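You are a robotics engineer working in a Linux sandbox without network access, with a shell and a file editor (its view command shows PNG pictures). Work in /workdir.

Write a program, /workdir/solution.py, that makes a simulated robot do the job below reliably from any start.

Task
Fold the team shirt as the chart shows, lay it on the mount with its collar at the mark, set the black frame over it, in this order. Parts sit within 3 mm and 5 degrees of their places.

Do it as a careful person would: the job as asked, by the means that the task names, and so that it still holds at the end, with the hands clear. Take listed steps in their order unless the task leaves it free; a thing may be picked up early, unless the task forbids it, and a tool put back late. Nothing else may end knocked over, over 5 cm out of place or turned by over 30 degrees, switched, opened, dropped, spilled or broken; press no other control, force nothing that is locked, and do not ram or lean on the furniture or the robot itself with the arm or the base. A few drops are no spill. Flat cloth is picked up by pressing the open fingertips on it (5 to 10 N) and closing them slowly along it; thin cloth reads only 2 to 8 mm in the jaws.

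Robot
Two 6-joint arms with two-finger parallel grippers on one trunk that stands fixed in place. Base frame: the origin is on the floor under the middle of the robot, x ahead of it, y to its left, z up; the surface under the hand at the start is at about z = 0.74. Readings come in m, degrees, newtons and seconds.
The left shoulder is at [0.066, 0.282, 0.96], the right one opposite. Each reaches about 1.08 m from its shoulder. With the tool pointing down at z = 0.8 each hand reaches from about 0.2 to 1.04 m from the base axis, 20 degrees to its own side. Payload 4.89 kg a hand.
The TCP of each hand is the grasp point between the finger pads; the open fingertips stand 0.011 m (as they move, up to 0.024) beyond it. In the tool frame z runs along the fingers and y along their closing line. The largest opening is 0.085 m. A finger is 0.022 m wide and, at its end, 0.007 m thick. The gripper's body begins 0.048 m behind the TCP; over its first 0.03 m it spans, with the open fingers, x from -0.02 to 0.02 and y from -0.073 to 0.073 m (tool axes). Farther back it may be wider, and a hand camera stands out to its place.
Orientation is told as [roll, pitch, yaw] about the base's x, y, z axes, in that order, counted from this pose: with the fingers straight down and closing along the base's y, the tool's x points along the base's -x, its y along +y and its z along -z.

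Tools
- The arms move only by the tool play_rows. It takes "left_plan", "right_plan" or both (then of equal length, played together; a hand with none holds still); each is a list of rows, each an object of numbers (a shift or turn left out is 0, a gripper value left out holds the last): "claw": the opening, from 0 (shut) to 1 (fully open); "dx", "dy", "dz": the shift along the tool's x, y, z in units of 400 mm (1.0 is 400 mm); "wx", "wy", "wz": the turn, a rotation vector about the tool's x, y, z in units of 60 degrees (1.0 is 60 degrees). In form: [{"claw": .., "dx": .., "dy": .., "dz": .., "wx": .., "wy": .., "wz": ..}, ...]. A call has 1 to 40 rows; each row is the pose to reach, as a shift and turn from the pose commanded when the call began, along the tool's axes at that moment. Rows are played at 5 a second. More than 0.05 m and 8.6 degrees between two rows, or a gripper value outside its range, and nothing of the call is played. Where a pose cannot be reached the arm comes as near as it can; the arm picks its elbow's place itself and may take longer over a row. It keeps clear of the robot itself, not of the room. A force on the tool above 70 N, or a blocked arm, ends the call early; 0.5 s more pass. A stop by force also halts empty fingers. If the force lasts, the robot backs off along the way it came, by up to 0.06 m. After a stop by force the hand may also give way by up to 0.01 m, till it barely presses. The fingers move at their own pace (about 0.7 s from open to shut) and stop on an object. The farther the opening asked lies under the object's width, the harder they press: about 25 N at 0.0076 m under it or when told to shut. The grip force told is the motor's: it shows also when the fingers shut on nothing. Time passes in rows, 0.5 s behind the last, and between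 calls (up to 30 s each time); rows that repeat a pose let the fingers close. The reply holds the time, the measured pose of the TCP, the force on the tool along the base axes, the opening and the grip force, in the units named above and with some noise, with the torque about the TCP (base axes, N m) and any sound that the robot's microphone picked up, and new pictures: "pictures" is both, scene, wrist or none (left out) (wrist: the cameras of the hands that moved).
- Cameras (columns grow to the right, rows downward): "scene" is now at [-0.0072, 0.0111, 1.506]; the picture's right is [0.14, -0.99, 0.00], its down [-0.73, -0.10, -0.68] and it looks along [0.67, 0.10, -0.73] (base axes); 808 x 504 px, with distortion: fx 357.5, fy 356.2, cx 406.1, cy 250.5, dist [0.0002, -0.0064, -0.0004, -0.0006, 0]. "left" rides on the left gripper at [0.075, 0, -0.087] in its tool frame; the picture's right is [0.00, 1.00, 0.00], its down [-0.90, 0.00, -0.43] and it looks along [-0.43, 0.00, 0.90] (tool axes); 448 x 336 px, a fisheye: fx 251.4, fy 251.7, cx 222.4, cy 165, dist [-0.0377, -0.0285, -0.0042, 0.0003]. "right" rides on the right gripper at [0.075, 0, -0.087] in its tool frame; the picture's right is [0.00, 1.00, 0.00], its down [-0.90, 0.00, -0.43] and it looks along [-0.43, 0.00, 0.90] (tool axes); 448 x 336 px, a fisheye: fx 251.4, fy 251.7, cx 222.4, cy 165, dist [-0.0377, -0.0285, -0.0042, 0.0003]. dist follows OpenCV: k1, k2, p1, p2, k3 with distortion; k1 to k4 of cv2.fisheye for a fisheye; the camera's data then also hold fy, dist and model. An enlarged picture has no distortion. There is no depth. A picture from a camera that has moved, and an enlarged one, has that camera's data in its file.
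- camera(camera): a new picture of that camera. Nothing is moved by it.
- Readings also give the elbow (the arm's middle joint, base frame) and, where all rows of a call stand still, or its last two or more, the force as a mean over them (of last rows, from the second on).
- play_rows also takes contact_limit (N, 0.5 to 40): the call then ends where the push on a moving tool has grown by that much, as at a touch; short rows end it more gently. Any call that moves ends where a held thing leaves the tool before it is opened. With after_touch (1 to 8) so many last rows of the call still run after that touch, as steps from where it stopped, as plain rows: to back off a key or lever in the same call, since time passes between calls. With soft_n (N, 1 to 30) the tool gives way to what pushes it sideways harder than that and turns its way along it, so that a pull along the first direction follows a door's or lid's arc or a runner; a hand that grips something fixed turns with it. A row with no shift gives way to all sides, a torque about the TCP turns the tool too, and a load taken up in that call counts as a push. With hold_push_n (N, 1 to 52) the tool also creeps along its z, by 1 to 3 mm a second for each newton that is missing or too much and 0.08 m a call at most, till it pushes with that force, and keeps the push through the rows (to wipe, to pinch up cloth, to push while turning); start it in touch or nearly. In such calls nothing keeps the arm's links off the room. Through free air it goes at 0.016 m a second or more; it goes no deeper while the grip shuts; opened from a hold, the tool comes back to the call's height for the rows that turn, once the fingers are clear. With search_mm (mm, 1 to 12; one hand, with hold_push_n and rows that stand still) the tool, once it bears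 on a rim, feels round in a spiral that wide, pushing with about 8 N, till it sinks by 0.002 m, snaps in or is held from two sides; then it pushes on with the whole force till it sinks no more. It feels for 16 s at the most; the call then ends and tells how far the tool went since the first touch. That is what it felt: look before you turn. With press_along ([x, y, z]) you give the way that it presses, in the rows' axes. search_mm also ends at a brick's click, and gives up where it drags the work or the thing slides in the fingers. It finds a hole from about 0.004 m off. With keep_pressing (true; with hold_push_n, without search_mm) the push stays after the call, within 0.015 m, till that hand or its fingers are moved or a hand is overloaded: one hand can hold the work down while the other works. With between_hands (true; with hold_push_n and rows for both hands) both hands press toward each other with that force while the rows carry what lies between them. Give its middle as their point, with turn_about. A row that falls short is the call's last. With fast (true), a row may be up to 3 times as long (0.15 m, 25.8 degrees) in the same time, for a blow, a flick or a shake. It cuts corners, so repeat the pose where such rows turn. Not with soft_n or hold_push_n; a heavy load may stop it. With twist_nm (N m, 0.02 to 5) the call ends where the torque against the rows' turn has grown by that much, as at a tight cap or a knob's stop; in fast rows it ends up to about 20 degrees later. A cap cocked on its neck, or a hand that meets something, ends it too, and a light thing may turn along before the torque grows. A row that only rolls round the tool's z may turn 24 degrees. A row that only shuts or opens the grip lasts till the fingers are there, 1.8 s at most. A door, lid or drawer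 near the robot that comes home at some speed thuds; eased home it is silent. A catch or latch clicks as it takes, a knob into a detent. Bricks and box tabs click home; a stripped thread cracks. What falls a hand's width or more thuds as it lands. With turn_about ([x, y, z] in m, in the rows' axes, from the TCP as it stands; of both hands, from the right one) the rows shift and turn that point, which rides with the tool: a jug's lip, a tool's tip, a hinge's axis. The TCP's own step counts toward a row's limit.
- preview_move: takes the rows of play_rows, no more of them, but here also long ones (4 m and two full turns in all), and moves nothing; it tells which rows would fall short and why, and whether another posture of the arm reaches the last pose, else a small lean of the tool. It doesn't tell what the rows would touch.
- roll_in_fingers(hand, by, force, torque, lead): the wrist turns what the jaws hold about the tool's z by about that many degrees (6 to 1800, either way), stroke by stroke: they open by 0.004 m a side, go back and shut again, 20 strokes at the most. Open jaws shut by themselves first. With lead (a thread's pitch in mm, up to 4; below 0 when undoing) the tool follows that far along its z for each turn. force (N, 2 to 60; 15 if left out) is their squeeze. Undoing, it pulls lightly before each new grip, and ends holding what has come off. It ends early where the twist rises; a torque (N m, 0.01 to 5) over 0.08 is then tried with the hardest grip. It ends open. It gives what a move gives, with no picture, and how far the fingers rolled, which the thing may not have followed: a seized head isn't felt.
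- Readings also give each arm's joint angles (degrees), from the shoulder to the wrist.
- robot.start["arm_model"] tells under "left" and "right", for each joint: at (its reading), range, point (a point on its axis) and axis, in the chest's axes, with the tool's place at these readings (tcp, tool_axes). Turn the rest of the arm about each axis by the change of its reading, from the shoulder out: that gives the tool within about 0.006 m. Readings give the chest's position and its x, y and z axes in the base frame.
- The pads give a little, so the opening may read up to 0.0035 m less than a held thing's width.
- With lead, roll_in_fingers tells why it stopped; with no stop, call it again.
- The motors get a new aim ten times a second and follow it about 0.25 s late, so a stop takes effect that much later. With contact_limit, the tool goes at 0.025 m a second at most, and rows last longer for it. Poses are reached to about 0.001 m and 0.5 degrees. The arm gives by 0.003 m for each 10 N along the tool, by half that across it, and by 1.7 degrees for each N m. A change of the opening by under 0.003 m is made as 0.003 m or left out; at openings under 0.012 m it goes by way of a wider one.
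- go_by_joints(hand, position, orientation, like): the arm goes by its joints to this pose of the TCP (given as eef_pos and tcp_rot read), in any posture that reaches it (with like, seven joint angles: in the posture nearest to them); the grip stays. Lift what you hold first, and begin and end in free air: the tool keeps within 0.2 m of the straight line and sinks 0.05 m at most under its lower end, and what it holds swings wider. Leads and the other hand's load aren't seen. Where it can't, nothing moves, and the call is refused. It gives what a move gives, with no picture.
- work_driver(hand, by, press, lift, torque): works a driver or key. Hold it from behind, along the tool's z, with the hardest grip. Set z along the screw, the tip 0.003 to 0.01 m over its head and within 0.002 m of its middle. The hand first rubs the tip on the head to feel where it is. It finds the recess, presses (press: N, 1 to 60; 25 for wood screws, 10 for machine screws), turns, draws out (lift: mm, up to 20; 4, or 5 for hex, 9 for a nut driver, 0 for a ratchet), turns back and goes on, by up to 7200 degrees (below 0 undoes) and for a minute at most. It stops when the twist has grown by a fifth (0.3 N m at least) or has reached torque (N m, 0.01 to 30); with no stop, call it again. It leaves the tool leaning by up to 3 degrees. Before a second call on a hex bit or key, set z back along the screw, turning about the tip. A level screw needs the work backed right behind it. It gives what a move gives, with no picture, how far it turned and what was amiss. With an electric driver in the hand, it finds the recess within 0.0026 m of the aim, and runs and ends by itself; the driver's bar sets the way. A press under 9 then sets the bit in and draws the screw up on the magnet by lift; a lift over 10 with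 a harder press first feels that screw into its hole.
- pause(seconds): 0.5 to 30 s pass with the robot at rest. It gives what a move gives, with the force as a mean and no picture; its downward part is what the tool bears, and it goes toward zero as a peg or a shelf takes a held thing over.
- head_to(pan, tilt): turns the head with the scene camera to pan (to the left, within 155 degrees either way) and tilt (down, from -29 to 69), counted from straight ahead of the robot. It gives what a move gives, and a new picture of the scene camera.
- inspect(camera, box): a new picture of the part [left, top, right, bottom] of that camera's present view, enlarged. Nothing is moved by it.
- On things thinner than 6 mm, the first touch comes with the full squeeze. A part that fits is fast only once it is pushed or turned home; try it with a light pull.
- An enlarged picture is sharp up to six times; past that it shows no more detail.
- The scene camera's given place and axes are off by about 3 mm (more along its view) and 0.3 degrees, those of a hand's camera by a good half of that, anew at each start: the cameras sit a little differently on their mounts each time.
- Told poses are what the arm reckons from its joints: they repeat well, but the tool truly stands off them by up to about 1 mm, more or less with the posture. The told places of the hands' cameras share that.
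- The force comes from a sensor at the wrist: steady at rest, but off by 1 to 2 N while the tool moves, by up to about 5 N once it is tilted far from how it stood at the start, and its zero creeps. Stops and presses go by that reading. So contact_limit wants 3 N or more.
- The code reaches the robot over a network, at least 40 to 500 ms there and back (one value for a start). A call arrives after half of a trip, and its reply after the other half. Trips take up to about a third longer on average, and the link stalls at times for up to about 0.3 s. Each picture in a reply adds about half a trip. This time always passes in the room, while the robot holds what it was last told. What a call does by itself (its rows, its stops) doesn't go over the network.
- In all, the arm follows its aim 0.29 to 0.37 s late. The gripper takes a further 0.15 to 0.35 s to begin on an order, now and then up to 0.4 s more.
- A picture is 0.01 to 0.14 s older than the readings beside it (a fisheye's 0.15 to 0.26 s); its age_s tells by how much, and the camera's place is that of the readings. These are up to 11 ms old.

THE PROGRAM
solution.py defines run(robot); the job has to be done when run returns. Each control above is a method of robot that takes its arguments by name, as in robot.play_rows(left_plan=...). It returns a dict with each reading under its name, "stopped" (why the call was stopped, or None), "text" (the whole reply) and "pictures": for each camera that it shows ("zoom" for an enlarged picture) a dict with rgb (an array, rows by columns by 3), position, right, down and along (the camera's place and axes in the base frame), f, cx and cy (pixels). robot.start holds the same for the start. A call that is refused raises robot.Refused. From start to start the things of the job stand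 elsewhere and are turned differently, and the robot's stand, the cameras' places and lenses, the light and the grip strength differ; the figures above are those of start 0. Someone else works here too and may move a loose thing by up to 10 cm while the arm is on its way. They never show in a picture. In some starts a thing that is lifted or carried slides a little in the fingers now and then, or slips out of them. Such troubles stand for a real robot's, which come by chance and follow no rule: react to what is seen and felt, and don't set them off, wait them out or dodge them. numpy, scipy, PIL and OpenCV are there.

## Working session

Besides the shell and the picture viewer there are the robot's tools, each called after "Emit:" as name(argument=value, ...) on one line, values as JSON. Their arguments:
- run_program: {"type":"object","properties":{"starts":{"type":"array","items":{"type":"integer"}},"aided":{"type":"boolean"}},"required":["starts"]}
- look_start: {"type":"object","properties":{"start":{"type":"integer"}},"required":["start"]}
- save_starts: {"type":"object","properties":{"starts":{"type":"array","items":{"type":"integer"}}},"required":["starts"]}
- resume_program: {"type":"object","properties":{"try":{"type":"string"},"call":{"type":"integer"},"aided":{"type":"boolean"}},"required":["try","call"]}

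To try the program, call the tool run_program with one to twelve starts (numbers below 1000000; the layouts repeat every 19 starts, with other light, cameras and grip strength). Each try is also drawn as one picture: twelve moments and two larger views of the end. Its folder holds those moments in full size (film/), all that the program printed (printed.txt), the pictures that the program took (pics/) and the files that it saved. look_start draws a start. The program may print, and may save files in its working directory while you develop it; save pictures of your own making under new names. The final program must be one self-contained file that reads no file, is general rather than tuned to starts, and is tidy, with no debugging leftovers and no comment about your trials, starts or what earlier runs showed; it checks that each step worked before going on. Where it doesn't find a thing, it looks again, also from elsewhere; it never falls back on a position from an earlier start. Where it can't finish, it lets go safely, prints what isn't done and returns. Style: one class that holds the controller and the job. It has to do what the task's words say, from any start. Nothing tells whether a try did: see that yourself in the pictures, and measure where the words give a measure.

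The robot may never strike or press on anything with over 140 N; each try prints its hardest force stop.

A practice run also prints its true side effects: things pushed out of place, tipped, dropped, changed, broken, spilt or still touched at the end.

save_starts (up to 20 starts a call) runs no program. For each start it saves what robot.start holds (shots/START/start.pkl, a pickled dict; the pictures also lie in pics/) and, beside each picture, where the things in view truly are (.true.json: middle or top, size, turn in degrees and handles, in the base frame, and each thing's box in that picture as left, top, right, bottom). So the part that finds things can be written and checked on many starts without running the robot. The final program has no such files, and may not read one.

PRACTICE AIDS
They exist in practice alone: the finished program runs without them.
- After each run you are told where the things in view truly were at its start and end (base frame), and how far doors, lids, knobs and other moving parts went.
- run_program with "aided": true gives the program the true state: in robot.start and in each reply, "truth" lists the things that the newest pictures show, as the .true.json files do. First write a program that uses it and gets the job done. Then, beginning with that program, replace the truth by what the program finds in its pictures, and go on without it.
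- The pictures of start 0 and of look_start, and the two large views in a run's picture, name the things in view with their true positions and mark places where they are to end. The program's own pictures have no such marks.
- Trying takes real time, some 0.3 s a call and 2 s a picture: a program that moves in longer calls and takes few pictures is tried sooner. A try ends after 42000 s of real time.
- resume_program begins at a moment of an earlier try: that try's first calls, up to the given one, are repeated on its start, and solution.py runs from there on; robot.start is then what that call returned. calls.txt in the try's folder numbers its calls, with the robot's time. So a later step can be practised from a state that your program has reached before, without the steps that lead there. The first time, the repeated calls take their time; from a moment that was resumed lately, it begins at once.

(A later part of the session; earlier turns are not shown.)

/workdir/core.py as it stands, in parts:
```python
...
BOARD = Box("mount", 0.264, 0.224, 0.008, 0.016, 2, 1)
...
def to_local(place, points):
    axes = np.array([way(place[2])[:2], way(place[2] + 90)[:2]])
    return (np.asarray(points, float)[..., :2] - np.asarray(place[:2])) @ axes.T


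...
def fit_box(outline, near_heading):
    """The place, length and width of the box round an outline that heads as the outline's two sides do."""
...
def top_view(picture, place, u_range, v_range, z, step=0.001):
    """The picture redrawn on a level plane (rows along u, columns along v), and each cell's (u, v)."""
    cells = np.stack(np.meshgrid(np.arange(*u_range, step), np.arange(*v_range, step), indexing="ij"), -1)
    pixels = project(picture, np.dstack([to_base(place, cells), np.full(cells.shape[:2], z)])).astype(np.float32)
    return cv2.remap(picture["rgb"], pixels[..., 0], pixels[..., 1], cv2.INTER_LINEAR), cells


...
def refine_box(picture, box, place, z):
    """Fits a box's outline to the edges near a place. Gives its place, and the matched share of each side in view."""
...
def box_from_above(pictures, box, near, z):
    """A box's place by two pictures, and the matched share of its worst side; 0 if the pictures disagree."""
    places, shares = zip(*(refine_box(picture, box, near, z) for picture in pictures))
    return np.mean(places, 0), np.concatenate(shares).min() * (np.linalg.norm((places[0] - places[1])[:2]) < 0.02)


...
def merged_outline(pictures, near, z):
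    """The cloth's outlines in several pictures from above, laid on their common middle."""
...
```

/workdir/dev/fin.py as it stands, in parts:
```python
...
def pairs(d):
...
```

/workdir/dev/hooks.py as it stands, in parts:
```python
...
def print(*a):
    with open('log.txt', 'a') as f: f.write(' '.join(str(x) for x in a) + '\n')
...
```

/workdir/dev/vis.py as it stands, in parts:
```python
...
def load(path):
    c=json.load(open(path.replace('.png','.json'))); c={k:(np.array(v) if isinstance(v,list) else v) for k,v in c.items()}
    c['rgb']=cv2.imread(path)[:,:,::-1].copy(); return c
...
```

```bash
cd /workdir && sed -n 472,842p solution.py
```

```text
class ShirtFramer:
    """The controller of both arms, and the job."""

    def __init__(self, robot):
        self.robot = robot
        self.troubles = (RuntimeError, ValueError, robot.Refused)
        self.now = dict(robot.start)
        self.table = 0.74
        self.scene = None
        self.above = []
        self.bench = None
        self.edge = None
        self.fold_inset = None
        self.shirt = None
        self.size = None
        self.strokes = Counter()
        self.mount = None
        self.mount_home = None

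    # ------------------------------------------------------------ moving

    def call(self, control, **arguments):
        reply = getattr(self.robot, control)(**arguments)
        self.now.update(reply)
        return reply

    def pose(self, hand):
        return unwound(hand, np.r_[self.now[hand + "_eef_pos"], self.now[hand + "_tcp_rot"]])

    def width(self, hand):
        return self.now[hand + "_gripper_width"]

    def row(self, hand, pose, opening):
        here = self.pose(hand)
        back = axes_of(here).T
        turn = Rotation.from_matrix(back @ axes_of(pose)).as_rotvec(degrees=True)
        row = dict(zip(("dx", "dy", "dz", "wx", "wy", "wz"), np.r_[back @ (pose - here)[:3] / 0.4, turn / 60].tolist()))
        return row if opening is None else dict(row, claw=float(opening / JAW))

    def move(self, paths, opening=None, step=0.045, **options):
        """Takes hands through their lists of poses, in step. Tells whether they got to the end."""
        corners = np.array([[self.pose(hand)] + [unwound(hand, pose) for pose in path] for hand, path in paths.items()])
        poses = []
        for start, end in zip(corners.swapaxes(0, 1)[:-1], corners.swapaxes(0, 1)[1:]):
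            count = np.ceil(max(np.linalg.norm((end - start)[:, :3], axis=1).max() / step,
                                np.linalg.norm((end - start)[:, 3:], axis=1).max() / 7.0, 1))
            poses += [start + (end - start) * (i + 1) / count for i in range(int(count))]
        for first in range(0, len(poses), 40):
            part = poses[first:first + 40]
            plans = {hand + "_plan": [self.row(hand, pose[i], opening) for pose in part] for i, hand in enumerate(paths)}
            reply = self.call("play_rows", **plans, **options)
            if reply["stopped"] or any(np.linalg.norm((self.pose(hand) - part[-1][i])[:3]) > 0.008
                                       for i, hand in enumerate(paths)):
                return False
        return True

    def travel(self, goals, opening=None):
        """Goes up clear of the things on the bench and across, and feels its way down to the goals."""
        paths = {}
        for hand, goal in goals.items():
            here = self.pose(hand)
            clear = self.table + (0.15 if np.linalg.norm((goal - here)[:2]) > 0.03 else 0.0)
            paths[hand] = [within_reach(hand, shifted(pose, UP * max(0, lowest - pose[2])))
                           for pose, lowest in ((here, clear), (goal, clear), (goal, self.table + 0.125))]
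        low = {hand: [goal] for hand, goal in goals.items() if goal[2] < paths[hand][-1][2]}
        if not self.move(paths, opening) or low and not self.move(low, step=0.02, contact_limit=8):
            raise RuntimeError("an arm did not get to its place")

    def grip(self, hands, openings, **options):
        plans = {hand + "_plan": [{"claw": float(opening / JAW)} for opening in openings] for hand in hands}
        return self.call("play_rows", **plans, **options)

    def park(self, yaws):
        """Takes hands out of the head camera's view of the bench."""
        self.travel({hand: np.array([0.4, 0.56 * SIDE[hand], self.table + 0.32, 0, 0, yaw]) for hand, yaw in yaws.items()})

    def point(self, place, u, v, height=0.0):
        return np.r_[to_base(place, (u, v)), self.table + height]

    # ------------------------------------------------------------ looking

    def views(self):
        """Pictures of the bench from the head, each from another side, with both arms out of the way."""
        self.park(dict.fromkeys(HANDS, 0))
        for pan in (0, 20, -20):
            self.scene = self.call("head_to", pan=pan, tilt=45)["pictures"]["scene"]
            yield self.scene

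    def zoom(self, points):
        pixels = project(self.scene, points)
        low = np.maximum(pixels.min(0), 0)
        high = np.minimum(pixels.max(0), np.array(self.scene["rgb"].shape[1::-1]) - 1)
        return self.call("inspect", camera="scene", box=[int(x) for x in np.r_[low, high]])["pictures"]["zoom"]

    def look_at_cloth(self, height=0.003):
        """The outline of the shirt, seen from the head."""
        for picture in self.views():
            outline, area = cloth_outline(picture, self.table + height)
            if area > 0.02:
                low, high = outline.min(0) - 0.05, outline.max(0) + 0.05
                picture = self.zoom([(x, y, self.table) for x in (low[0], high[0]) for y in (low[1], high[1])])
                return cloth_outline(picture, self.table + height)[0]
        raise RuntimeError("the shirt is not to be seen")

    def look_for(self, box):
        """The place of the mount or the frame, seen from the head. It heads along its length."""
        centres = to_base(self.bench, np.mgrid[0.05:0.5:0.012, -0.7:0.75:0.012].reshape(2, -1).T)
        turns = self.bench[2] + (np.arange(-90, 90, 5) if box is FRAME else np.arange(-40, 41, 5))
        for picture in self.views():
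            place = search_box(picture, [box], centres, turns, self.table, 0.008)
            place, shares = refine_box(picture, box, place, self.table)
            if sum(shares) > 1.6:
                return place
        raise RuntimeError(f"the {box.name} is not to be seen")

    def overhead(self, spot, height):
        """Two pictures from above a spot, from opposite sides so that the camera's own errors cancel."""
        hand, other = HANDS if spot[1] > 0.2 else HANDS[::-1]
        self.park({other: 0})
        self.above = []
        for yaw in sorted((-90, 90), key=lambda yaw: abs(yaw - self.pose(hand)[5])):
            self.travel({hand: within_reach(hand, np.r_[spot[:2], self.table + height + 0.28, 0, 0, yaw])}, JAW)
            self.above.append(self.grip([hand], [JAW], pictures="wrist")["pictures"][hand])
        return self.above

    def locate(self, box, last=None):
        """A box's exact place. The search begins where it last lay, if that is known."""
        for guess in (last, None):
            guess = self.look_for(box) if guess is None else guess
            pictures = self.overhead(guess, box.top)
            fits = [box_from_above(pictures, box, guess, self.table + rest) for rest in RESTS[box]]
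            place, share = max(fits, key=lambda fit: fit[1])
            if share > 0.3:
                return place
        raise RuntimeError(f"the {box.name} is not where the head sees it")

    def survey(self, height):
        """The exact outline of the partly or wholly folded shirt."""
        middle = self.look_at_cloth(height).mean(0)
        return merged_outline(self.overhead(middle, height), middle, self.table + height)

    # ------------------------------------------------------------ handling cloth

    def pinch(self, edges, poses, height=0.002, opening=PINCH_OPENING, inset=PINCH_INSET):
        """Pinches the cloth at its edges, near the poses planned for that.

        Gives how far each edge truly lay from its spot, or nothing if a hand got no hold.
        """
        yaws = {hand: pose[5] for hand, pose in poses.items()}
        self.park(yaws)
        try:
            self.travel({hand: within_reach(hand, pose_at(np.r_[edge.spot, self.table + 0.055], poses[hand][3:]))
                         for hand, edge in edges.items()}, opening)
            pictures = self.grip(edges, [opening], pictures="wrist")["pictures"]
            shifts, paths = {}, {}
            for hand, edge in edges.items():
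                spot = edge_spot(seen_outline(pictures[hand], edge.spot, self.table + height), *edge)
                shifts[hand] = np.r_[spot - edge.spot, 0]
                middle = np.r_[spot, self.table + height] - inset * way(edge.outward)
                paths[hand] = [pose_at(middle + UP * lift, poses[hand][3:]) for lift in (0.03, 0.006)]
            if self.move(paths):
                self.press_and_shut(list(edges), opening)
                if self.holds(edges):
                    return shifts
            self.let_go(edges)
        except RuntimeError as trouble:
            print(f"No hold on the cloth: {trouble}.")
        self.park(yaws)
        return {}

    def press_and_shut(self, hands, opening):
        """Presses the open fingertips down, by 7 N more than the wrists read free, and shuts them.

        Hands that lean alike do it together.
        """
        down = {hand: axes_of(self.pose(hand)).T @ -UP for hand in hands}
        alike = abs(down[hands[0]][0] - down[hands[-1]][0]) < 0.16
        for group in [hands] if alike else [[hand] for hand in hands]:
            push = 7 + float(np.clip(np.mean([self.now[hand + "_contact_force"][2] for hand in group]), -1, 4))
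            along = np.mean([down[hand] for hand in group], 0).tolist()
            self.grip(group, [opening] * 9 + [0], hold_push_n=push, press_along=along)

    def holds(self, hands):
        return all(0.0008 < self.width(hand) < 0.02 for hand in hands)

    def let_go(self, hands, sweep=0 * UP, opening=PINCH_OPENING):
        """Opens the fingers, and strokes the pinched ends flat on the way out."""
        self.grip(hands, [opening])
        self.move({hand: [within_reach(hand, shifted(self.pose(hand), sweep + lift * UP)) for lift in (0, 0.04)]
                   for hand in hands}, step=0.02)

    def set_down(self):
        """Lowers whatever the hands still hold onto the bench, and lets go of it."""
        hands = [hand for hand in HANDS if self.holds([hand])]
        if not hands:
            return
        poses = {hand: self.pose(hand) for hand in hands}
        if min(to_local(self.bench, pose)[0] for pose in poses.values()) < -0.02:
            self.move({hand: [within_reach(hand, shifted(pose, 0.4 * way(self.bench[2])))] for hand, pose in poses.items()})
        drop = min(self.pose(hand)[2] for hand in hands) - self.table - TIP - 0.01
        self.move({hand: [shifted(self.pose(hand), -max(drop, 0) * UP)] for hand in hands}, contact_limit=6)
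        self.let_go(hands, opening=0.045)

    def fold_course(self, hand, edge, crease, heights, camera, count=9, lean=0, tilt=0):
        """The poses that carry an edge over a crease, a place that heads toward it; None if out of reach.

        heights are those of the edge, the arch and the landing. The hand's camera goes toward camera.
        At the top of the arch the wrist is tilted aside by tilt.
        """
        u, v = to_local(crease, edge.spot - PINCH_INSET * way(edge.outward)[:2])
        points = arch(self.point(crease, u, v, heights[0]), self.point(crease, BEND - u, v, heights[2]), heights[1], count)
        share = np.linspace(0, 1, count)
        yaws = camera + 180 + wrap(edge.outward + 90 - camera, 180) - 2 * wrap(edge.outward - crease[2]) * share
        return leaning(hand, points, yaws, lean, tilt * np.sin(np.pi * share))

    def take(self, edges, courses, **options):
        """Pinches edges at the start of their courses. Gives the courses moved to where the edges lay."""
        shifts = self.pinch(edges, {hand: courses[hand][0] for hand in edges}, **options)
        return {hand: [within_reach(hand, shifted(pose, shift)) for pose in courses[hand][1:]] for hand, shift in shifts.items()}

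    def carry(self, paths, **options):
        if not (paths and self.move(paths, 0.0, **options) and self.holds(paths)):
            raise RuntimeError("the hands have no hold")

    def slide(self, spots, place, goal, height):
        """Presses open fingertips on spots (u, v, turn) of the cloth, and draws it from its place to a goal."""
        paths = {hand: holding(hand, [self.point(at, u, v, height - tip_rise(0.08)) for at in (place, goal)],
                               [at[2] + turn for at in (place, goal)]) for hand, (u, v, turn) in spots.items()}
        if not all(paths.values()):
            raise RuntimeError("the cloth lies out of reach")
        self.travel({hand: shifted(path[0], 0.02 * UP) for hand, path in paths.items()}, 0.08)
        for hand, path in paths.items():
            self.move({hand: [shifted(path[0], -0.012 * UP)]}, step=0.01, contact_limit=3)
        gain = 1 + CLOTH_GIVE / max(CLOTH_GIVE, *(np.linalg.norm((end - start)[:2]) for start, end in paths.values()))
        self.move({hand: [self.pose(hand), self.pose(hand) + gain * (path[1] - path[0])] for hand, path in paths.items()},
                  step=0.012, hold_push_n=4)
        self.move({hand: [within_reach(hand, shifted(self.pose(hand), 0.06 * UP))] for hand in spots})

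    def stroke(self, courses, presses, opening, step):
        """Takes fingertips along their courses over the cloth, while a hand with a way down in presses holds it."""
        if not all({**courses, **presses}.values()):
            raise RuntimeError("the cloth lies out of reach")
        self.travel({hand: path[0] for hand, path in {**courses, **presses}.items()}, 0.08)
        self.grip(courses, [opening])
        for hand, path in presses.items():
            self.move({hand: path[1:]}, step=0.01, contact_limit=3)
            self.grip([hand], [0.08] * 3, hold_push_n=5, keep_pressing=True)
        self.move({hand: path[1:] for hand, path in courses.items()}, step=step)
        for hand, path in presses.items():
            self.move({hand: path[:1]})

    # ------------------------------------------------------------ handling the mount and the frame

    def push_mount(self, goal):
        """Pushes the mount to a place on its left, with both open fingertips against its base."""
        u, v = to_local(self.mount, goal)
        touch = -np.array([u / v, 1]) * (FRAME.width / 2 + HALF_FINGER)
        course = [(self.mount, 0.01, 0.03), (self.mount, 0.01, 0.0025), (goal, 0, 0.0025), (goal, 0.01, 0.03)]
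        poses = [pose_at(self.point(at, touch[0], touch[1] - gap, height - tip_rise(0.08)), (0, 0, at[2] + 90))
                 for at, gap, height in course]
        self.travel({"right": poses[0]}, 0.08)
        if self.move({"right": poses[1:2]}, step=0.01, contact_limit=5) and self.move({"right": poses[2:]}, step=0.015):
            self.mount = goal

    def clasp(self, poses):
        """Shuts hands on the frame's walls at these poses, or higher where the frame stands higher."""
        self.travel({hand: within_reach(hand, shifted(pose, 0.045 * UP)) for hand, pose in poses.items()}, 0.045)
        for hand, pose in poses.items():
            if not self.move({hand: [pose]}, step=0.015, contact_limit=5):
                self.move({hand: [shifted(self.pose(hand), 0.004 * UP)]})
        self.grip(poses, [0.0, 0.0])
        if any(abs(self.width(hand) - WALL) > 0.005 for hand in poses):
            self.unclasp(poses)
            raise RuntimeError("the hands missed the frame's walls")

    def unclasp(self, hands):
        self.grip(hands, [0.045, 0.045])
        self.move({hand: [within_reach(hand, shifted(self.pose(hand), 0.05 * UP))] for hand in hands})

    def drag_frame(self, hand, frame, shifts, rest=0.0):
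        """Draws the frame along by the wall that lies ahead, so that it doesn't turn.

        On the mount it is held by the wall behind instead, which would else ride up on the board.
        """
        half = corners_of(FRAME)[0] - WALL / 2
        ahead = to_local((0, 0, frame[2]), shifts[0]) / half * (-1 if rest else 1)
        wall = np.argmax(np.abs(ahead))
        spot = np.clip(ahead / abs(ahead[wall]), -0.7, 0.7)
        spot[wall] = np.sign(ahead[wall])
        points = [self.point(frame, *spot * half, GRIP_HEIGHT + rest) + np.r_[shift, 0] for shift in [(0, 0), *shifts]]
        poses = holding(hand, points, [wrap(frame[2] + 90 * (1 - wall), 180)] * len(points))
        if poses is None:
            raise RuntimeError("the frame stands out of reach")
        self.park({other: 0 for other in HANDS if other != hand})
        self.clasp({hand: poses[0]})
        self.move({hand: poses[1:]}, step=0.02)
        self.unclasp([hand])

    def frame_courses(self, stations):
        """The poses of both hands on opposite walls of the frame as it passes the stations
        (x, y, heading, lift), with the grips that need the least lean. None if out of reach."""
        end, flank = corners_of(FRAME)[0] - WALL / 2
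        choices = []
        for u, v, turn in ((-end, 0.06, 90), (-end, 0.085, 90), (-0.105, flank, 0), (-0.05, flank, 0)):
            courses = {hand: holding(hand, [self.point(at, side * u, side * v, GRIP_HEIGHT + at[3]) for at in stations],
                                     [at[2] + turn for at in stations]) for hand, side in SIDE.items()}
            if all(courses.values()):
                choices.append(courses)
        return min(choices, key=lambda courses: sum(course[0][4] ** 2 for course in courses.values()), default=None)

    def plan_carry(self, frame, goal, rest):
        """Both hands' courses that lift the frame, carry it to a goal and set it down at the height rest."""
        frame = np.r_[frame[:2], goal[2] - 60 + wrap(frame[2] - goal[2] + 60, 180)]
        return self.frame_courses([np.r_[frame, 0], *np.linspace(np.r_[frame, CARRY_LIFT], np.r_[goal, CARRY_LIFT], 16),
                                   np.r_[goal, rest + 0.025], np.r_[goal, rest]])

    def carry_frame(self, courses):
        """Carries the frame along its courses. If it lands high, it is circled about till it sinks."""
        if courses is None:
            raise RuntimeError("the frame's way is out of reach")
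        self.clasp({hand: course[0] for hand, course in courses.items()})
        self.carry({hand: course[1:-1] for hand, course in courses.items()}, step=0.03)
        for radius in (0.003, 0.005, None):
            self.move({hand: [np.r_[self.pose(hand)[:2], course[-1][2] - 0.001, course[-1][3:]]]
                       for hand, course in courses.items()}, step=0.002, contact_limit=4)
            high = np.mean([self.pose(hand)[2] - course[-1][2] for hand, course in courses.items()])
            if radius is None or not 0.002 < high < 0.011 or not self.holds(HANDS):
                break
            circle = [radius * way(turn) for turn in range(0, 361, 45)] + [0 * UP]
            self.move({hand: [shifted(self.pose(hand), shift - 0.001 * UP) for shift in circle] for hand in HANDS}, step=0.002)
        self.unclasp(HANDS)

    def frame_is_down(self, frame):
        """Feels over two opposite corners whether a wall rides on the mount's board."""
        for side in (1, -1):
            corner = side * (corners_of(FRAME)[0] - WALL / 2)
            poses = holding("right", [self.point(frame, *corner, BOARD.foot + FRAME.top + gap) for gap in (0.025, 0.003)], (0, 0))
            if poses is None:
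                raise RuntimeError("the frame stands out of reach")
            self.travel({"right": poses[0]}, 0.0)
            if not self.move({"right": poses[1:] * 2}, step=0.004, contact_limit=3):
                return False
        return True

    # ------------------------------------------------------------ the job
    # Each step looks first. It gives True if it finds its work done; else it acts, and is called again.

    def find_room(self):
        """Sets the bench's origin on its edge, before the free room between the mount and the frame.

        A frame that stands where both arms have to work is drawn a little aside.
        """
        middle = self.look_at_cloth().mean(0)
        edges = (find_bench_edge(picture, middle, self.table) for picture in self.views())
        self.bench = next((edge for edge in edges if edge is not None), None)
        if self.bench is None:
            raise RuntimeError("the bench's edge is not to be seen")
        right = to_local(self.bench, to_base(self.look_for(BOARD), corners_of(FRAME)))[:, 1].max() + 0.28
        frame = self.look_for(FRAME)
        u, v = to_local(self.bench, to_base(frame, along_outline(corners_of(FRAME))[0])).T
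        left = np.min(v - np.interp(u, (0.2, 0.3), (0.31, 0.28)))
        wish = -to_base(self.bench, (0.4, 0))[1]
        if left < wish - 0.15:
            goal = to_base(self.bench, (0.18, to_local(self.bench, frame)[1] + wish - 0.13 - left))
            frame = self.locate(FRAME, frame)
            self.drag_frame("left", frame, [goal - frame[:2]])
            return False
        self.bench[:2] = to_base(self.bench, (0, np.clip(wish, right, max(left, right))))
        return True

    def find_shirt(self, turns):
```

```bash
cd /workdir && sed -n 984,1166p solution.py; sed -n 108,142p solution.py; sed -n 268,350p solution.py
```

```text
        return False

    def lay_course(self, hand, mount, stations=LAY, leans=range(0, 21, 4)):
        """The poses with which a hand goes up its side of the field; None if out of reach."""
        side, course = SIDE[hand], []
        for u, height in stations:
            point = self.point(mount, u, side * END_GRIP, BOARD.top + height)
            poses = (pose_at(point, hinged(mount[2] - side * 90, side * lean / 2, -lean), 0 * UP) for lean in leans)
            course.append(next((pose for pose in poses if can_follow(hand, [pose])), None))
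        return None if any(pose is None for pose in course) else course

    def place_in_reach(self):
        """The nearest place to the mount's left where both hands would reach over it with ease."""
        slack = max(to_local(self.bench, self.mount)[0] - FRAME.length / 2 - 0.03, 0)
        places = [np.r_[to_base(self.mount, (-min(0.17 * across, slack), across)), self.mount[2]]
                  for across in np.arange(0, 0.6, 0.01)]
        for place in places:
            if place[1] > -0.25 and self.lay_course("left", place) and self.frame_courses([np.r_[place, CARRY_LIFT]]):
                return place
        raise RuntimeError("the mount stands out of reach")

    def draw_over_edge(self):
        """Draws the folded shirt, clear of the mount's way, till its open end stands out over the bench's edge."""
        if self.mount is None:
            self.mount = self.locate(BOARD)
        packet, size = fit_box(self.survey(0.012), self.bench[2])
        near = np.r_[to_base(self.bench, (0, to_local(self.bench, packet)[1])), self.bench[2]]
        self.edge = np.mean([refine_bench_edge(picture, near, self.table) for picture in self.above], 0)
        if self.fold_inset is None:
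            length = size[0] + DROOP * max(size[0] / 2 - to_local(self.edge, packet)[0] - 0.01, 0)
            self.fold_inset = length - np.clip(length - HEM_CREASE, *OVERHANG)
        packet[:2] = to_base(packet, (size[0] / 2 - FOLDED[0] / 2, 0))
        across = to_local(self.edge, self.place_in_reach())[1] + (FRAME.width + FOLDED[1]) / 2 + 0.045
        goal = np.r_[to_base(self.edge, (self.fold_inset - FOLDED[0] / 2, max(across, 0))), self.edge[2]]
        if np.all(np.abs(to_local(goal, packet)) < (0.004, 0.012)) and abs(packet[2] - goal[2]) < 2.5:
            self.edge[:2] = to_base(self.edge, (0, to_local(self.edge, to_base(packet, (-0.08, 0)))[1]))
            return True
        self.slide({hand: (-0.015, side * 0.066, -side * 90) for hand, side in SIDE.items()}, packet, goal, 0.018)
        return False

    def bring_mount_in_reach(self):
        self.mount = self.locate(BOARD, self.mount)
        goal = self.place_in_reach()
        if np.linalg.norm((goal - self.mount)[:2]) < 0.005:
            return True
        self.mount_home = self.mount if self.mount_home is None else self.mount_home
        self.push_mount(np.r_[to_base(goal, (0, 0.015)), goal[2]])
        return False

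    def scoop_pose(self, hand, behind, height, opening):
        """The pose that has the lower fingertip at a spot of the bench's edge, before a shoulder."""
        angles = hinged(self.edge[2] - SIDE[hand] * 90, SIDE[hand] * SCOOP_TILT, 0)
        _, closing, along = axes_of(np.r_[0 * UP, angles]).T
        tip = self.point(self.edge, behind, SIDE[hand] * END_GRIP, height)
        return np.r_[tip + SIDE[hand] * closing * opening / 2 - along * (TIP - tip_rise(opening)), angles]

    def scoop(self):
        """Takes the open end from below. While the hem isn't caught too, the shoulders are drawn deeper into the jaws."""
        self.park({hand: -90 * side for hand, side in SIDE.items()})
        self.travel({hand: self.scoop_pose(hand, *SCOOP[0]) for hand in HANDS}, JAW)
        for stages in (SCOOP[1:], DEEPER, DEEPER):
            for stage in stages:
                self.move({hand: [self.scoop_pose(hand, *stage)] for hand in HANDS}, stage[2], step=0.02)
            self.grip(HANDS, [0.0])
            if min(map(self.width, HANDS)) > BOTH_HALVES or not self.holds(HANDS):
                break
        if max(map(self.width, HANDS)) < BOTH_HALVES or not self.holds(HANDS):
            raise RuntimeError("the hands missed the shirt's open end")

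    def turn_onto_mount(self):
        """Lifts the folded shirt by its open end and lays it on the field, fold first, which turns it over."""
        if red_share(self.above[0], self.mount, (-0.09, 0.09), self.table + BOARD.top) > 0.4:
            return True
        self.scoop()
        paths = {}
        for hand, side in SIDE.items():
            rise = [pose_at(self.point(self.edge, u, side * END_GRIP, height), hinged(self.edge[2] - side * 90, side * tilt, 0))
                    for u, height, tilt in ((0.01, 0.05, SCOOP_TILT), (0.07, 0.15, 25), (0.14, 0.26, 0))]
            paths[hand] = rise + self.lay_course(hand, self.mount)
        self.carry({hand: path[:-1] for hand, path in paths.items()}, step=0.035)
        self.grip(HANDS, [0.05])
        self.move({hand: [path[-1], within_reach(hand, shifted(path[-1], 0.04 * UP))] for hand, path in paths.items()}, step=0.02)
        self.mount = self.locate(BOARD, self.mount)
        return False

    def square_on_field(self, most_shift=0.0025, most_turn=2):
        """Measures the folded shirt against the chart, and draws it to the middle of the field."""
        self.mount = self.locate(BOARD, self.mount)
        z = self.table + ON_FIELD
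        packet, self.size = fit_box(merged_outline(self.above, self.mount, z), self.mount[2])
        if np.abs(self.size - FOLDED).max() > 2 * LEEWAY or not shows_print(self.above[0], packet, self.size[0] / 2, z):
            raise RuntimeError("the shirt does not lie as the chart shows")
        if np.linalg.norm((packet - self.mount)[:2]) < most_shift and abs(packet[2] - self.mount[2]) < most_turn:
            return True
        spots = {hand: (-0.02, side * 0.066, -side * 90) for hand, side in SIDE.items()}
        self.slide(spots, packet, self.mount, BOARD.top + 0.015)
        return False

    def tidy_on_field(self):
        """Squares the shirt, and smooths it where an end of the collar falls short, as it does when turned over."""
        if not self.square_on_field():
            return False
        short = collar_shortfalls(self.above, self.mount, self.table + ON_FIELD)
        other, hand = sorted(HANDS, key=short.get)
        if short[hand] - np.clip(short[other], -0.005, 0) < 0.009 * (1 + self.strokes[hand]):
            return True
        print(f"The collar's {hand} end falls {1000 * short[hand]:.0f} mm short, and is stroked out.")
        self.strokes[hand] += 1
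        press = [(-0.02, height - tip_rise(0.08)) for height in (0.045, 0.003)]
        self.stroke({hand: self.lay_course(hand, self.mount, STROKE, range(0, 37, 2))},
                    {other: self.lay_course(other, self.mount, press)}, 0.0, 0.012)
        return False

    def set_frame(self):
        """Draws the frame up beside the mount, and from there lifts it over the shirt with both hands."""
        frame = self.locate(FRAME)
        apart = np.linalg.norm((frame - self.mount)[:2])
        if apart < 0.01 and self.frame_is_down(frame):
            return True
        across = max(0.02 - to_base(self.bench, (0.19, 0))[1], to_local(self.bench, self.mount)[1] + 0.37)
        beside = np.r_[to_base(self.bench, (0.19, across)), self.mount[2]]
        if apart < 0.28:
            self.carry_frame(self.plan_carry(frame, beside, 0.0))
        elif np.linalg.norm((beside - frame)[:2]) > 0.06:
            self.drag_frame("left", frame, [(beside - frame)[:2]])
        elif self.square_on_field(0.004, 4):
            self.carry_frame(self.plan_carry(frame, self.mount, BOARD.foot) or self.plan_carry(frame, beside, 0.0))
        return False

    def put_mount_back(self):
        """Draws the framed mount back to where it was found, and eases the frame off the board's edge."""
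        if self.mount_home is None:
            return True
        frame = self.locate(FRAME)
        shift = (self.mount_home - frame)[:2]
        distance = np.linalg.norm(shift)
        if distance < 0.008:
            return self.frame_is_down(frame)
        self.drag_frame("right", frame, [shift * (1 + 0.003 / distance)] * 3 + [shift], BOARD.foot)
        return False

    def attempt(self, step, tries):
        """Repeats a step till it finds its work done. Gives what stands in the way, or None."""
        trouble = "it still doesn't look right"
        for _ in range(tries):
            try:
                if step():
                    return None
            except self.troubles as error:
                trouble = error
                print(f"Setback: {error}.")
                with suppress(*self.troubles):
                    self.set_down()
        return trouble

    def work(self):
        steps = [("find room to work", self.find_room, 3),
                 ("spread the shirt face down", self.turn_face_down, 5),
                 ("spread its sleeves", self.spread_sleeves, 8),
                 ("fold the left side in", self.fold_left_side, 5),
                 ("fold the right side in", self.fold_right_side, 5),
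                 ("fold the hem up", self.fold_hem, 6),
                 ("draw the shirt over the bench's edge", self.draw_over_edge, 5),
                 ("bring the mount within reach", self.bring_mount_in_reach, 5),
                 ("turn the shirt over onto the mount", self.turn_onto_mount, 6),
                 ("lay it flat and square on the field", self.tidy_on_field, 10),
                 ("set the frame over it", self.set_frame, 10),
                 ("leave the mount in its place", self.put_mount_back, 4)]
        for done, (_, step, tries) in enumerate(steps):
            trouble = self.attempt(step, tries)
            if trouble is not None:
                print(f"Stopped because {trouble}. Not done: {'; '.join(name for name, _, _ in steps[done:])}.")
                break
        if self.size is not None:
            verdict = "within" if np.abs(self.size - FOLDED).max() <= LEEWAY else "not within"
            length, width = 1000 * self.size
            print(f"The folded shirt measures {length:.0f} by {width:.0f} mm, {verdict} the chart's leeway.")
        with suppress(*self.troubles):
            self.park(dict.fromkeys(HANDS, 0))


def run(robot):
    ShirtFramer(robot).work()
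    return np.vstack(points), np.vstack(normals)


def fit_outline(corners, points, place, keep=None):
    """Moves a polygon onto seen edge points. Gives its place and the share of it that was matched."""
    model, normals = along_outline(corners)
    if keep is not None:
        model, normals = model[keep(model)], normals[keep(model)]
    place = np.array(place, float)
    tree = cKDTree(points)
    for scale in np.geomspace(0.04, 0.003, 25):
        distance, nearest = tree.query(to_base(place, model))
        miss = np.sum((to_local(place, points[nearest]) - model) * normals, 1)
        weight = 1 / (1 + (distance / scale) ** 2)
        rows = np.c_[normals, normals[:, 1] * model[:, 0] - normals[:, 0] * model[:, 1]]
        step = np.linalg.lstsq(rows * weight[:, None], miss * weight, rcond=None)[0]
        place = np.r_[to_base(place, step[:2]), place[2] + np.degrees(step[2])]
    return place, np.mean(distance < 0.006)


def corners_of(box):
    return np.array([(1, 1), (1, -1), (-1, -1), (-1, 1)]) * (box.length / 2, box.width / 2)


def fit_box(outline, near_heading):
    """The place, length and width of the box round an outline that heads as the outline's two sides do."""
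    turn = min(near_heading + np.arange(-30, 31), key=lambda turn: np.ptp(to_local((0, 0, turn), outline), axis=0).prod())
    local = to_local((0, 0, turn), outline)
    u, v = (local - (local.min(0) + local.max(0)) / 2).T
    sides = [(np.abs(u) < 0.65 * u.max()) & (side * v > 0) for side in (1, -1)]
    turn += np.degrees(np.mean([np.polyfit(u[side], v[side], 1)[0] for side in sides]))
    local = to_local((0, 0, turn), outline)
    return np.r_[to_base((0, 0, turn), (local.min(0) + local.max(0)) / 2), turn], np.ptp(local, axis=0)


        raise RuntimeError("the bench's edge is not under the hand's camera")
    return np.r_[to_base(edge, (cells[rises.argmax() + 5, 0, 0], 0)), edge[2]]


def silhouette(picture, box, centres, turn, z, step):
    """Points on a box's outline as a camera sees it, for each of its centres, and the outward normals."""
    points, normals = (to_base((0, 0, turn), part) for part in along_outline(corners_of(box), step))
    normals *= np.sign(np.sum(points * normals, 1))[:, None]
    points = np.asarray(centres)[..., None, :] + points
    far = np.sum((points - picture["position"][:2]) * normals, -1) > 0
    return np.concatenate([points, z + np.where(far, box.top, box.foot)[..., None]], -1), np.c_[normals, 0 * normals[:, 0]]


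def search_box(picture, outlines, centres, turns, z, gap):
    """Of all these centres and headings, the place where a box's outlines show best."""
    best = (-np.inf, None)
    for turn in turns:
        scores = np.zeros(len(centres))
        for box in outlines:
            points, normals = silhouette(picture, box, centres, turn, z, 0.03)
            inside, outside = shade_at(picture, [points - gap * normals, points + gap * normals], box.channel)
            scores += np.nan_to_num(np.clip(box.shade * (inside - outside), -0.1, 0.3)).mean(1)
        best = max(best, (scores.max(), np.r_[centres[scores.argmax()], turn]), key=lambda found: found[0])
    return best[1]


def refine_box(picture, box, place, z):
    """Fits a box's outline to the edges near a place. Gives its place, and the matched share of each side in view."""
    centres = place[:2] + np.mgrid[-0.03:0.031:0.003, -0.03:0.031:0.003].reshape(2, -1).T
    outlines = [box, RIMS[box]] if picture.get("model") == "fisheye" else [box]
    place = search_box(picture, outlines, centres, place[2] + np.arange(-6, 6.1, 1.5), z, 0.004)
    for reach in (0.007, 0.005):
        points, normals = silhouette(picture, box, place[:2], place[2], z, 0.002)
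        offsets = np.arange(-reach, reach, 0.0002)[:, None, None]
        shades = np.exp(np.stack([shade_at(picture, points + offsets * normals, channel) for channel in range(3)], -1))
        falls = np.nan_to_num(box.shade * (shades[:-16] - shades[16:]) / shades.mean(0)).max(-1)
        edges = (points + offsets[falls.argmax(0) + 8, 0] * normals)[:, :2]
        sharp = falls.max(0) > 0.04
        if sharp.sum() < 50:
            return place, [0.0]
        place = fit_outline(corners_of(box), edges[sharp], place)[0]
    matched = sharp & (np.abs((np.abs(to_local(place, edges)) - corners_of(box)[0]).max(1)) < 0.004)
    sides = [np.isfinite(shades).all((0, 2)) & (normals @ way(place[2] + turn) > 0.7) for turn in range(0, 360, 90)]
    return place, [matched[side].mean() for side in sides if side.sum() > 12]


def box_from_above(pictures, box, near, z):
    """A box's place by two pictures, and the matched share of its worst side; 0 if the pictures disagree."""
    places, shares = zip(*(refine_box(picture, box, near, z) for picture in pictures))
    return np.mean(places, 0), np.concatenate(shares).min() * (np.linalg.norm((places[0] - places[1])[:2]) < 0.02)


def seen_outline(picture, near, z, radius=0.06):
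    """Points on the cloth's edge round a spot, as a hand camera shows them past its fingers."""
    place = (near[0], near[1], 0)
    view, cells = top_view(picture, place, (-radius, radius), (-radius, radius), z)
    points = to_base(place, cells)
    pixels = project(picture, np.dstack([points, np.full(cells.shape[:2], z)]))
    clear = np.all((pixels > 4) & (pixels < (picture["rgb"].shape[1] - 4, FINGER_ROW)), -1)
    clear = cv2.erode(np.pad(clear[1:-1, 1:-1], 1).astype(np.uint8), np.ones((5, 5), np.uint8)) > 0
    edge = largest_blob(is_red(view))[1]
    edge = edge[clear[edge[:, 0], edge[:, 1]]]
    return points[edge[:, 0], edge[:, 1]]


def merged_outline(pictures, near, z):
    """The cloth's outlines in several pictures from above, laid on their common middle."""
    outlines = [seen_outline(picture, near, z, 0.3) for picture in pictures]
    if min(map(len, outlines)) < 300:
        raise RuntimeError("the shirt is not under the hand's camera")
    middle = np.mean([outline.mean(0) for outline in outlines], 0)
    return np.vstack([outline - outline.mean(0) + middle for outline in outlines])


def collar_shortfalls(pictures, packet, z):
    """By how much each end of the collar lies nearer to the chest's print than it does on the flat shirt."""
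    views = (top_view(picture, packet, (-0.04, 0.07), (-0.03, 0.03), z) for picture in pictures)
    flat = np.mean([cells[largest_blob(~is_red(view))[0], 0].max() for view, cells in views]) + PRINT_TO_COLLAR
    u, v = to_local(packet, merged_outline(pictures, packet, z)).T
    return {hand: flat - u[np.abs(side * v - 0.045) < 0.015].max() for hand, side in SIDE.items()}


def edge_spot(outline, near, outward, corner):
```

```bash
cd /workdir && cat dev/fin.py; ls runs | head -20; ls runs/001_*/ runs/001_*/pics 2>/dev/null | head -40; ls dev/keep/031_start1118/pics | tr '\n' ' ' | sed 's/[0-9a-z_]*\.json//g' | tr -s ' '
```

```text
# fin.py RUN cols kinds [starts]: plain runs. kinds: strip, packet0, packet, laid0, laid, framed
import sys,glob,json; sys.path[:0]=['/workdir','/workdir/dev']
from core import *
import vis
from multiprocessing import Pool
def pairs(d):
    fs=sorted(glob.glob(d+'/pics/*_left.png')+glob.glob(d+'/pics/*_right.png'))[2:]
    fs=[f for f in fs if json.load(open(f[:-3]+'json'))['position'][2]>1.05]
    out={}
    for a,b in zip(fs[::2],fs[1::2]):
        P=[vis.load(a),vis.load(b)]; mid=np.mean([p['position'] for p in P],0)
        try: o=merged_outline(P,mid,.768)
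        except RuntimeError: continue
        f,size=fit_box(o,0)
        if np.linalg.norm(f[:2]-mid[:2])>.09: continue
        if mid[2]>1.16: kind='framed'; f=np.mean([refine_box(p,FRAME,f,.74)[0] for p in P],0)
        elif size[0]>.3: kind='strip'
        else:
            r=[refine_box(p,BOARD,f,.74) for p in P]
            if min(np.mean(x[1]) for x in r)>.55 and not is_red(top_view(P[0],r[0][0],(-.1,.1),(.118,.122),.748)[0]).any() and (lambda v:(v[...,0].mean()-v[...,2].mean())/v[...,0].mean()>.25)(top_view(P[0],r[0][0],(-.1,.1),(-.122,-.117),.748)[0].astype(float)): kind='laid'; f=np.mean([x[0] for x in r],0)
            else: kind='packet'
        out.setdefault(kind+'0',(P,f,size,a)); out[kind]=(P,f,size,a)
    return out
def tiles(d):
    S=pairs(d); ims=[]
    for kind in sys.argv[3].split(','):
        v=np.zeros((320,300,3),np.uint8); t=''
        if kind in S:
            P,f,size,a=S[kind]; sc=1.6 if 'strip' in kind else 1; t=' #'+a.split('/')[-1][:3]
            v=top_view(P[0],f,(-.16*sc,.16*sc),(-.15*sc,.15*sc),.768 if kind[0] in 'lf' else .75,.001*sc)[0][:320,:300][::-1,::-1,::-1].copy()
            a,b=int(90/sc),int((225 if sc>1 else 110)/sc); cv2.rectangle(v,(150-a,160-b),(150+a,160+b),(255,128,0),1)
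        cv2.putText(v,d.split('start')[1]+' '+kind+t,(3,13),0,.5,(0,160,0),2); ims.append(v)
    return ims
if __name__=='__main__':
    ds=[d for d in sorted(glob.glob(f'/workdir/dev/keep/{int(sys.argv[1]):03d}_*'),key=lambda d:int(d.split('start')[1])) if not sys.argv[4:] or d.split('start')[1] in sys.argv[4:]]
    ims=sum(Pool(6).map(tiles,ds),[]); cols=int(sys.argv[2])
    while len(ims)%cols: ims.append(ims[0]*0)
    cv2.imwrite('/tmp/m.png',np.vstack([np.hstack(ims[i:i+cols]) for i in range(0,len(ims),cols)]))
002_start1
003_start0
004_start0
005_start0
005_start114
005_start133
005_start152
005_start171
005_start19
005_start190
005_start209
005_start38
005_start57
005_start76
005_start95
006_start0
006_start114
006_start133
006_start152
006_start171
 000_left.png 000_right.png 000_scene.png 002_scene.png 003_zoom.png 005_scene.png 007_scene.png 009_scene.png 011_scene.png 012_zoom.png 017_left.png 017_right.png 027_scene.png 028_zoom.png 030_scene.png 031_zoom.png 039_scene.png 040_zoom.png 042_scene.png 043_zoom.png 048_right.png 057_left.png 066_scene.png 067_zoom.png 069_scene.png 070_zoom.png 075_left.png 084_right.png 093_scene.png 094_zoom.png 096_scene.png 097_zoom.png 100_right.png 103_right.png 108_left.png 108_right.png 118_scene.png 119_zoom.png 122_right.png 125_right.png 127_scene.png 130_right.png 133_right.png 135_scene.png 136_zoom.png 139_right.png 141_right.png 151_scene.png 152_zoom.png 155_right.png 157_right.png 161_right.png 163_right.png 171_right.png 174_right.png 191_right.png 193_right.png 196_right.png 199_right.png 209_right.png 211_right.png 213_scene.png 216_left.png 218_left.png 228_scene.png 231_right.png 233_right.png 236_right.png 239_right.png 250_scene.png 253_right.png 255_right.png 262_scene.png 265_right.png 267_right.png 277_scene.png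 280_right.png 282_right.png 
```

```bash
cd /workdir && cat > dev/t_mark.py <<'E'
import sys; sys.path[:0]=['/workdir','/workdir/dev']
from core import *
import vis
d='/workdir/dev/keep/031_start1118/pics/'
ims=[]
for a,b,z in (('171','174',.756),('236','239',.768)):
    P=[vis.load(d+a+'_right.png'),vis.load(d+b+'_right.png')]
    mid=np.mean([p['position'] for p in P],0)
    f,sh=box_from_above(P,BOARD,np.r_[mid[:2],-2],.74); print(f,sh)
    v=np.mean([top_view(p,refine_box(p,BOARD,f,.74)[0],(-.15,.15),(-.13,.13),z,.0005)[0] for p in P],0).astype(np.uint8)[::-1,::-1,::-1].copy()
    cv2.line(v,(260,0),(260,40),(255,0,0),1)
    ims.append(v[:600,:520])
cv2.imwrite('/tmp/mark.png',np.hstack(ims))
E
python3 dev/t_mark.py; ls runs/002_start1/pics runs/003_start0/pics 2>/dev/null | head -40; ls /tmp/*.png
```

```text
[ 0.66868635 -0.2308884  -2.03665431] 1.0
[ 0.66874872 -0.23085063 -2.05430005] 1.0
runs/002_start1/pics:
000_scene.png

runs/003_start0/pics:
003_scene.png
004_zoom.png
009_zoom.png
011_zoom.png
013_zoom.png
/tmp/all.png
/tmp/m.png
/tmp/mark.png
```

View /tmp/mark.png

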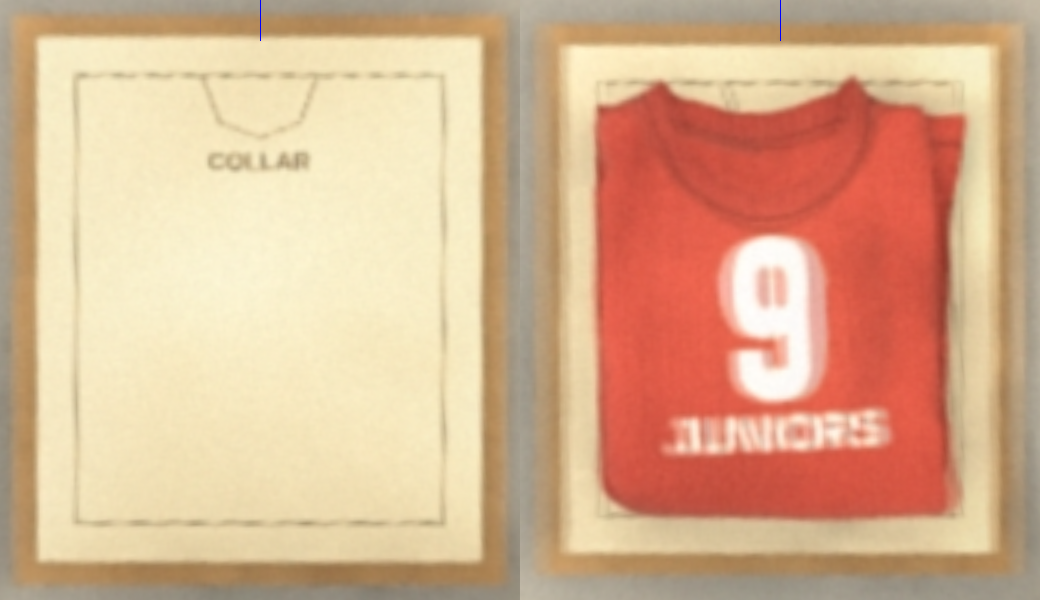

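```bash
cd /workdir && cat > dev/t_stick.py <<'E'
import sys,glob; sys.path[:0]=['/workdir','/workdir/dev']
from core import *
from fin import pairs
from multiprocessing import Pool
def one(d):
    P,f,size,a=pairs(d)['laid']
    o=merged_outline(P,f,.768); box,size=fit_box(o,f[2]); u,v=to_local(f,o).T
    out=[]
    for s in (1,-1):
        side=(np.abs(u)<.085)&(s*v>0); out.append((s*v).max()-np.median(s*v[side]))
    for s in (1,-1):
        end=(np.abs(v)<.075)&(s*u>0); out.append((s*u).max()-np.median(s*u[end]))
    over=max(np.abs(u).max()-.1125,np.abs(v).max()-.0925)
    tips=[v[m][u[m].argmax()] for m in (np.abs(s*v-.045)<.02 for s in (1,-1))]
    return '%s size %.0fx%.0f  off %.1f mm %.1f deg  sticks L %.0f R %.0f collar %.0f fold %.0f  over line %.0f  collar side %+.0f'%(d[-4:],*1e3*size,1e3*np.linalg.norm((box-f)[:2]),box[2]-f[2],*1e3*np.array(out),1e3*over,1e3*np.mean(tips))
print('\n'.join(Pool(6).map(one,sorted(glob.glob('/workdir/dev/keep/03[01]_*')))))
E
OMP_NUM_THREADS=1 python3 dev/t_stick.py; cat dev/keep/030_start1071/printed.txt dev/keep/030_start1079/printed.txt; cmp solution.py dev/core_030.py && echo unchanged
```

```text
1065 size 224x188  off 0.6 mm 0.2 deg  sticks L 3 R 6 collar 12 fold 2  over line 2  collar side -4
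1067 size 220x179  off 0.6 mm 0.2 deg  sticks L 3 R 4 collar 13 fold 1  over line -2  collar side -1
1069 size 228x185  off 0.1 mm 0.3 deg  sticks L 4 R 6 collar 13 fold 1  over line 1  collar side +6
1071 size 217x180  off 0.5 mm 0.0 deg  sticks L 3 R 5 collar 10 fold 2  over line -3  collar side +10
1072 size 223x183  off 0.7 mm -0.7 deg  sticks L 3 R 5 collar 12 fold 2  over line 0  collar side +3
1073 size 223x185  off 0.5 mm -0.1 deg  sticks L 3 R 5 collar 13 fold 2  over line 0  collar side +7
1075 size 227x183  off 0.5 mm -0.4 deg  sticks L 3 R 2 collar 13 fold 2  over line 1  collar side -11
1076 size 228x187  off 0.6 mm -0.0 deg  sticks L 2 R 4 collar 13 fold 2  over line 2  collar side +11
1078 size 229x189  off 0.2 mm -0.3 deg  sticks L 3 R 3 collar 14 fold 1  over line 2  collar side +2
1079 size 222x191  off 1.6 mm 0.2 deg  sticks L 4 R 4 collar 16 fold 4  over line 5  collar side +9
1094 size 218x182  off 0.6 mm -0.4 deg  sticks L 4 R 5 collar 13 fold 1  over line -1  collar side -7
1097 size 214x179  off 0.8 mm -0.2 deg  sticks L 2 R 4 collar 7 fold 1  over line -2  collar side -2
1102 size 221x183  off 1.4 mm 0.0 deg  sticks L 3 R 5 collar 13 fold 2  over line 0  collar side -14
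1104 size 224x177  off 0.6 mm -0.1 deg  sticks L 2 R 3 collar 13 fold 1  over line 0  collar side -4
1106 size 220x183  off 1.5 mm 0.7 deg  sticks L 2 R 5 collar 11 fold 2  over line 1  collar side +1
1108 size 218x181  off 0.6 mm 0.5 deg  sticks L 3 R 4 collar 8 fold 2  over line -2  collar side +0
1112 size 216x177  off 0.4 mm 0.1 deg  sticks L 1 R 2 collar 10 fold 1  over line -4  collar side +3
1113 size 217x192  off 1.3 mm -0.4 deg  sticks L 3 R 3 collar 11 fold 2  over line 4  collar side -6
1114 size 230x188  off 0.5 mm 0.1 deg  sticks L 3 R 4 collar 16 fold 2  over line 3  collar side +4
1115 size 224x193  off 1.2 mm -1.4 deg  sticks L 4 R 8 collar 10 fold 2  over line 4  collar side +5
1117 size 220x180  off 0.5 mm 0.6 deg  sticks L 4 R 3 collar 8 fold 2  over line -2  collar side +6
1118 size 218x184  off 0.5 mm -0.4 deg  sticks L 3 R 9 collar 11 fold 2  over line 0  collar side +10
1119 size 216x179  off 0.6 mm 0.3 deg  sticks L 3 R 3 collar 8 fold 1  over line -3  collar side +1
1120 size 219x181  off 0.6 mm -0.7 deg  sticks L 2 R 5 collar 10 fold 1  over line -2  collar side +5
Setback: the hands have no hold.
The folded shirt measures 217 by 180 mm, within the chart's leeway.
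The collar's right end falls 6 mm short, and is stroked out.
The folded shirt measures 223 by 191 mm, within the chart's leeway.
unchanged
```

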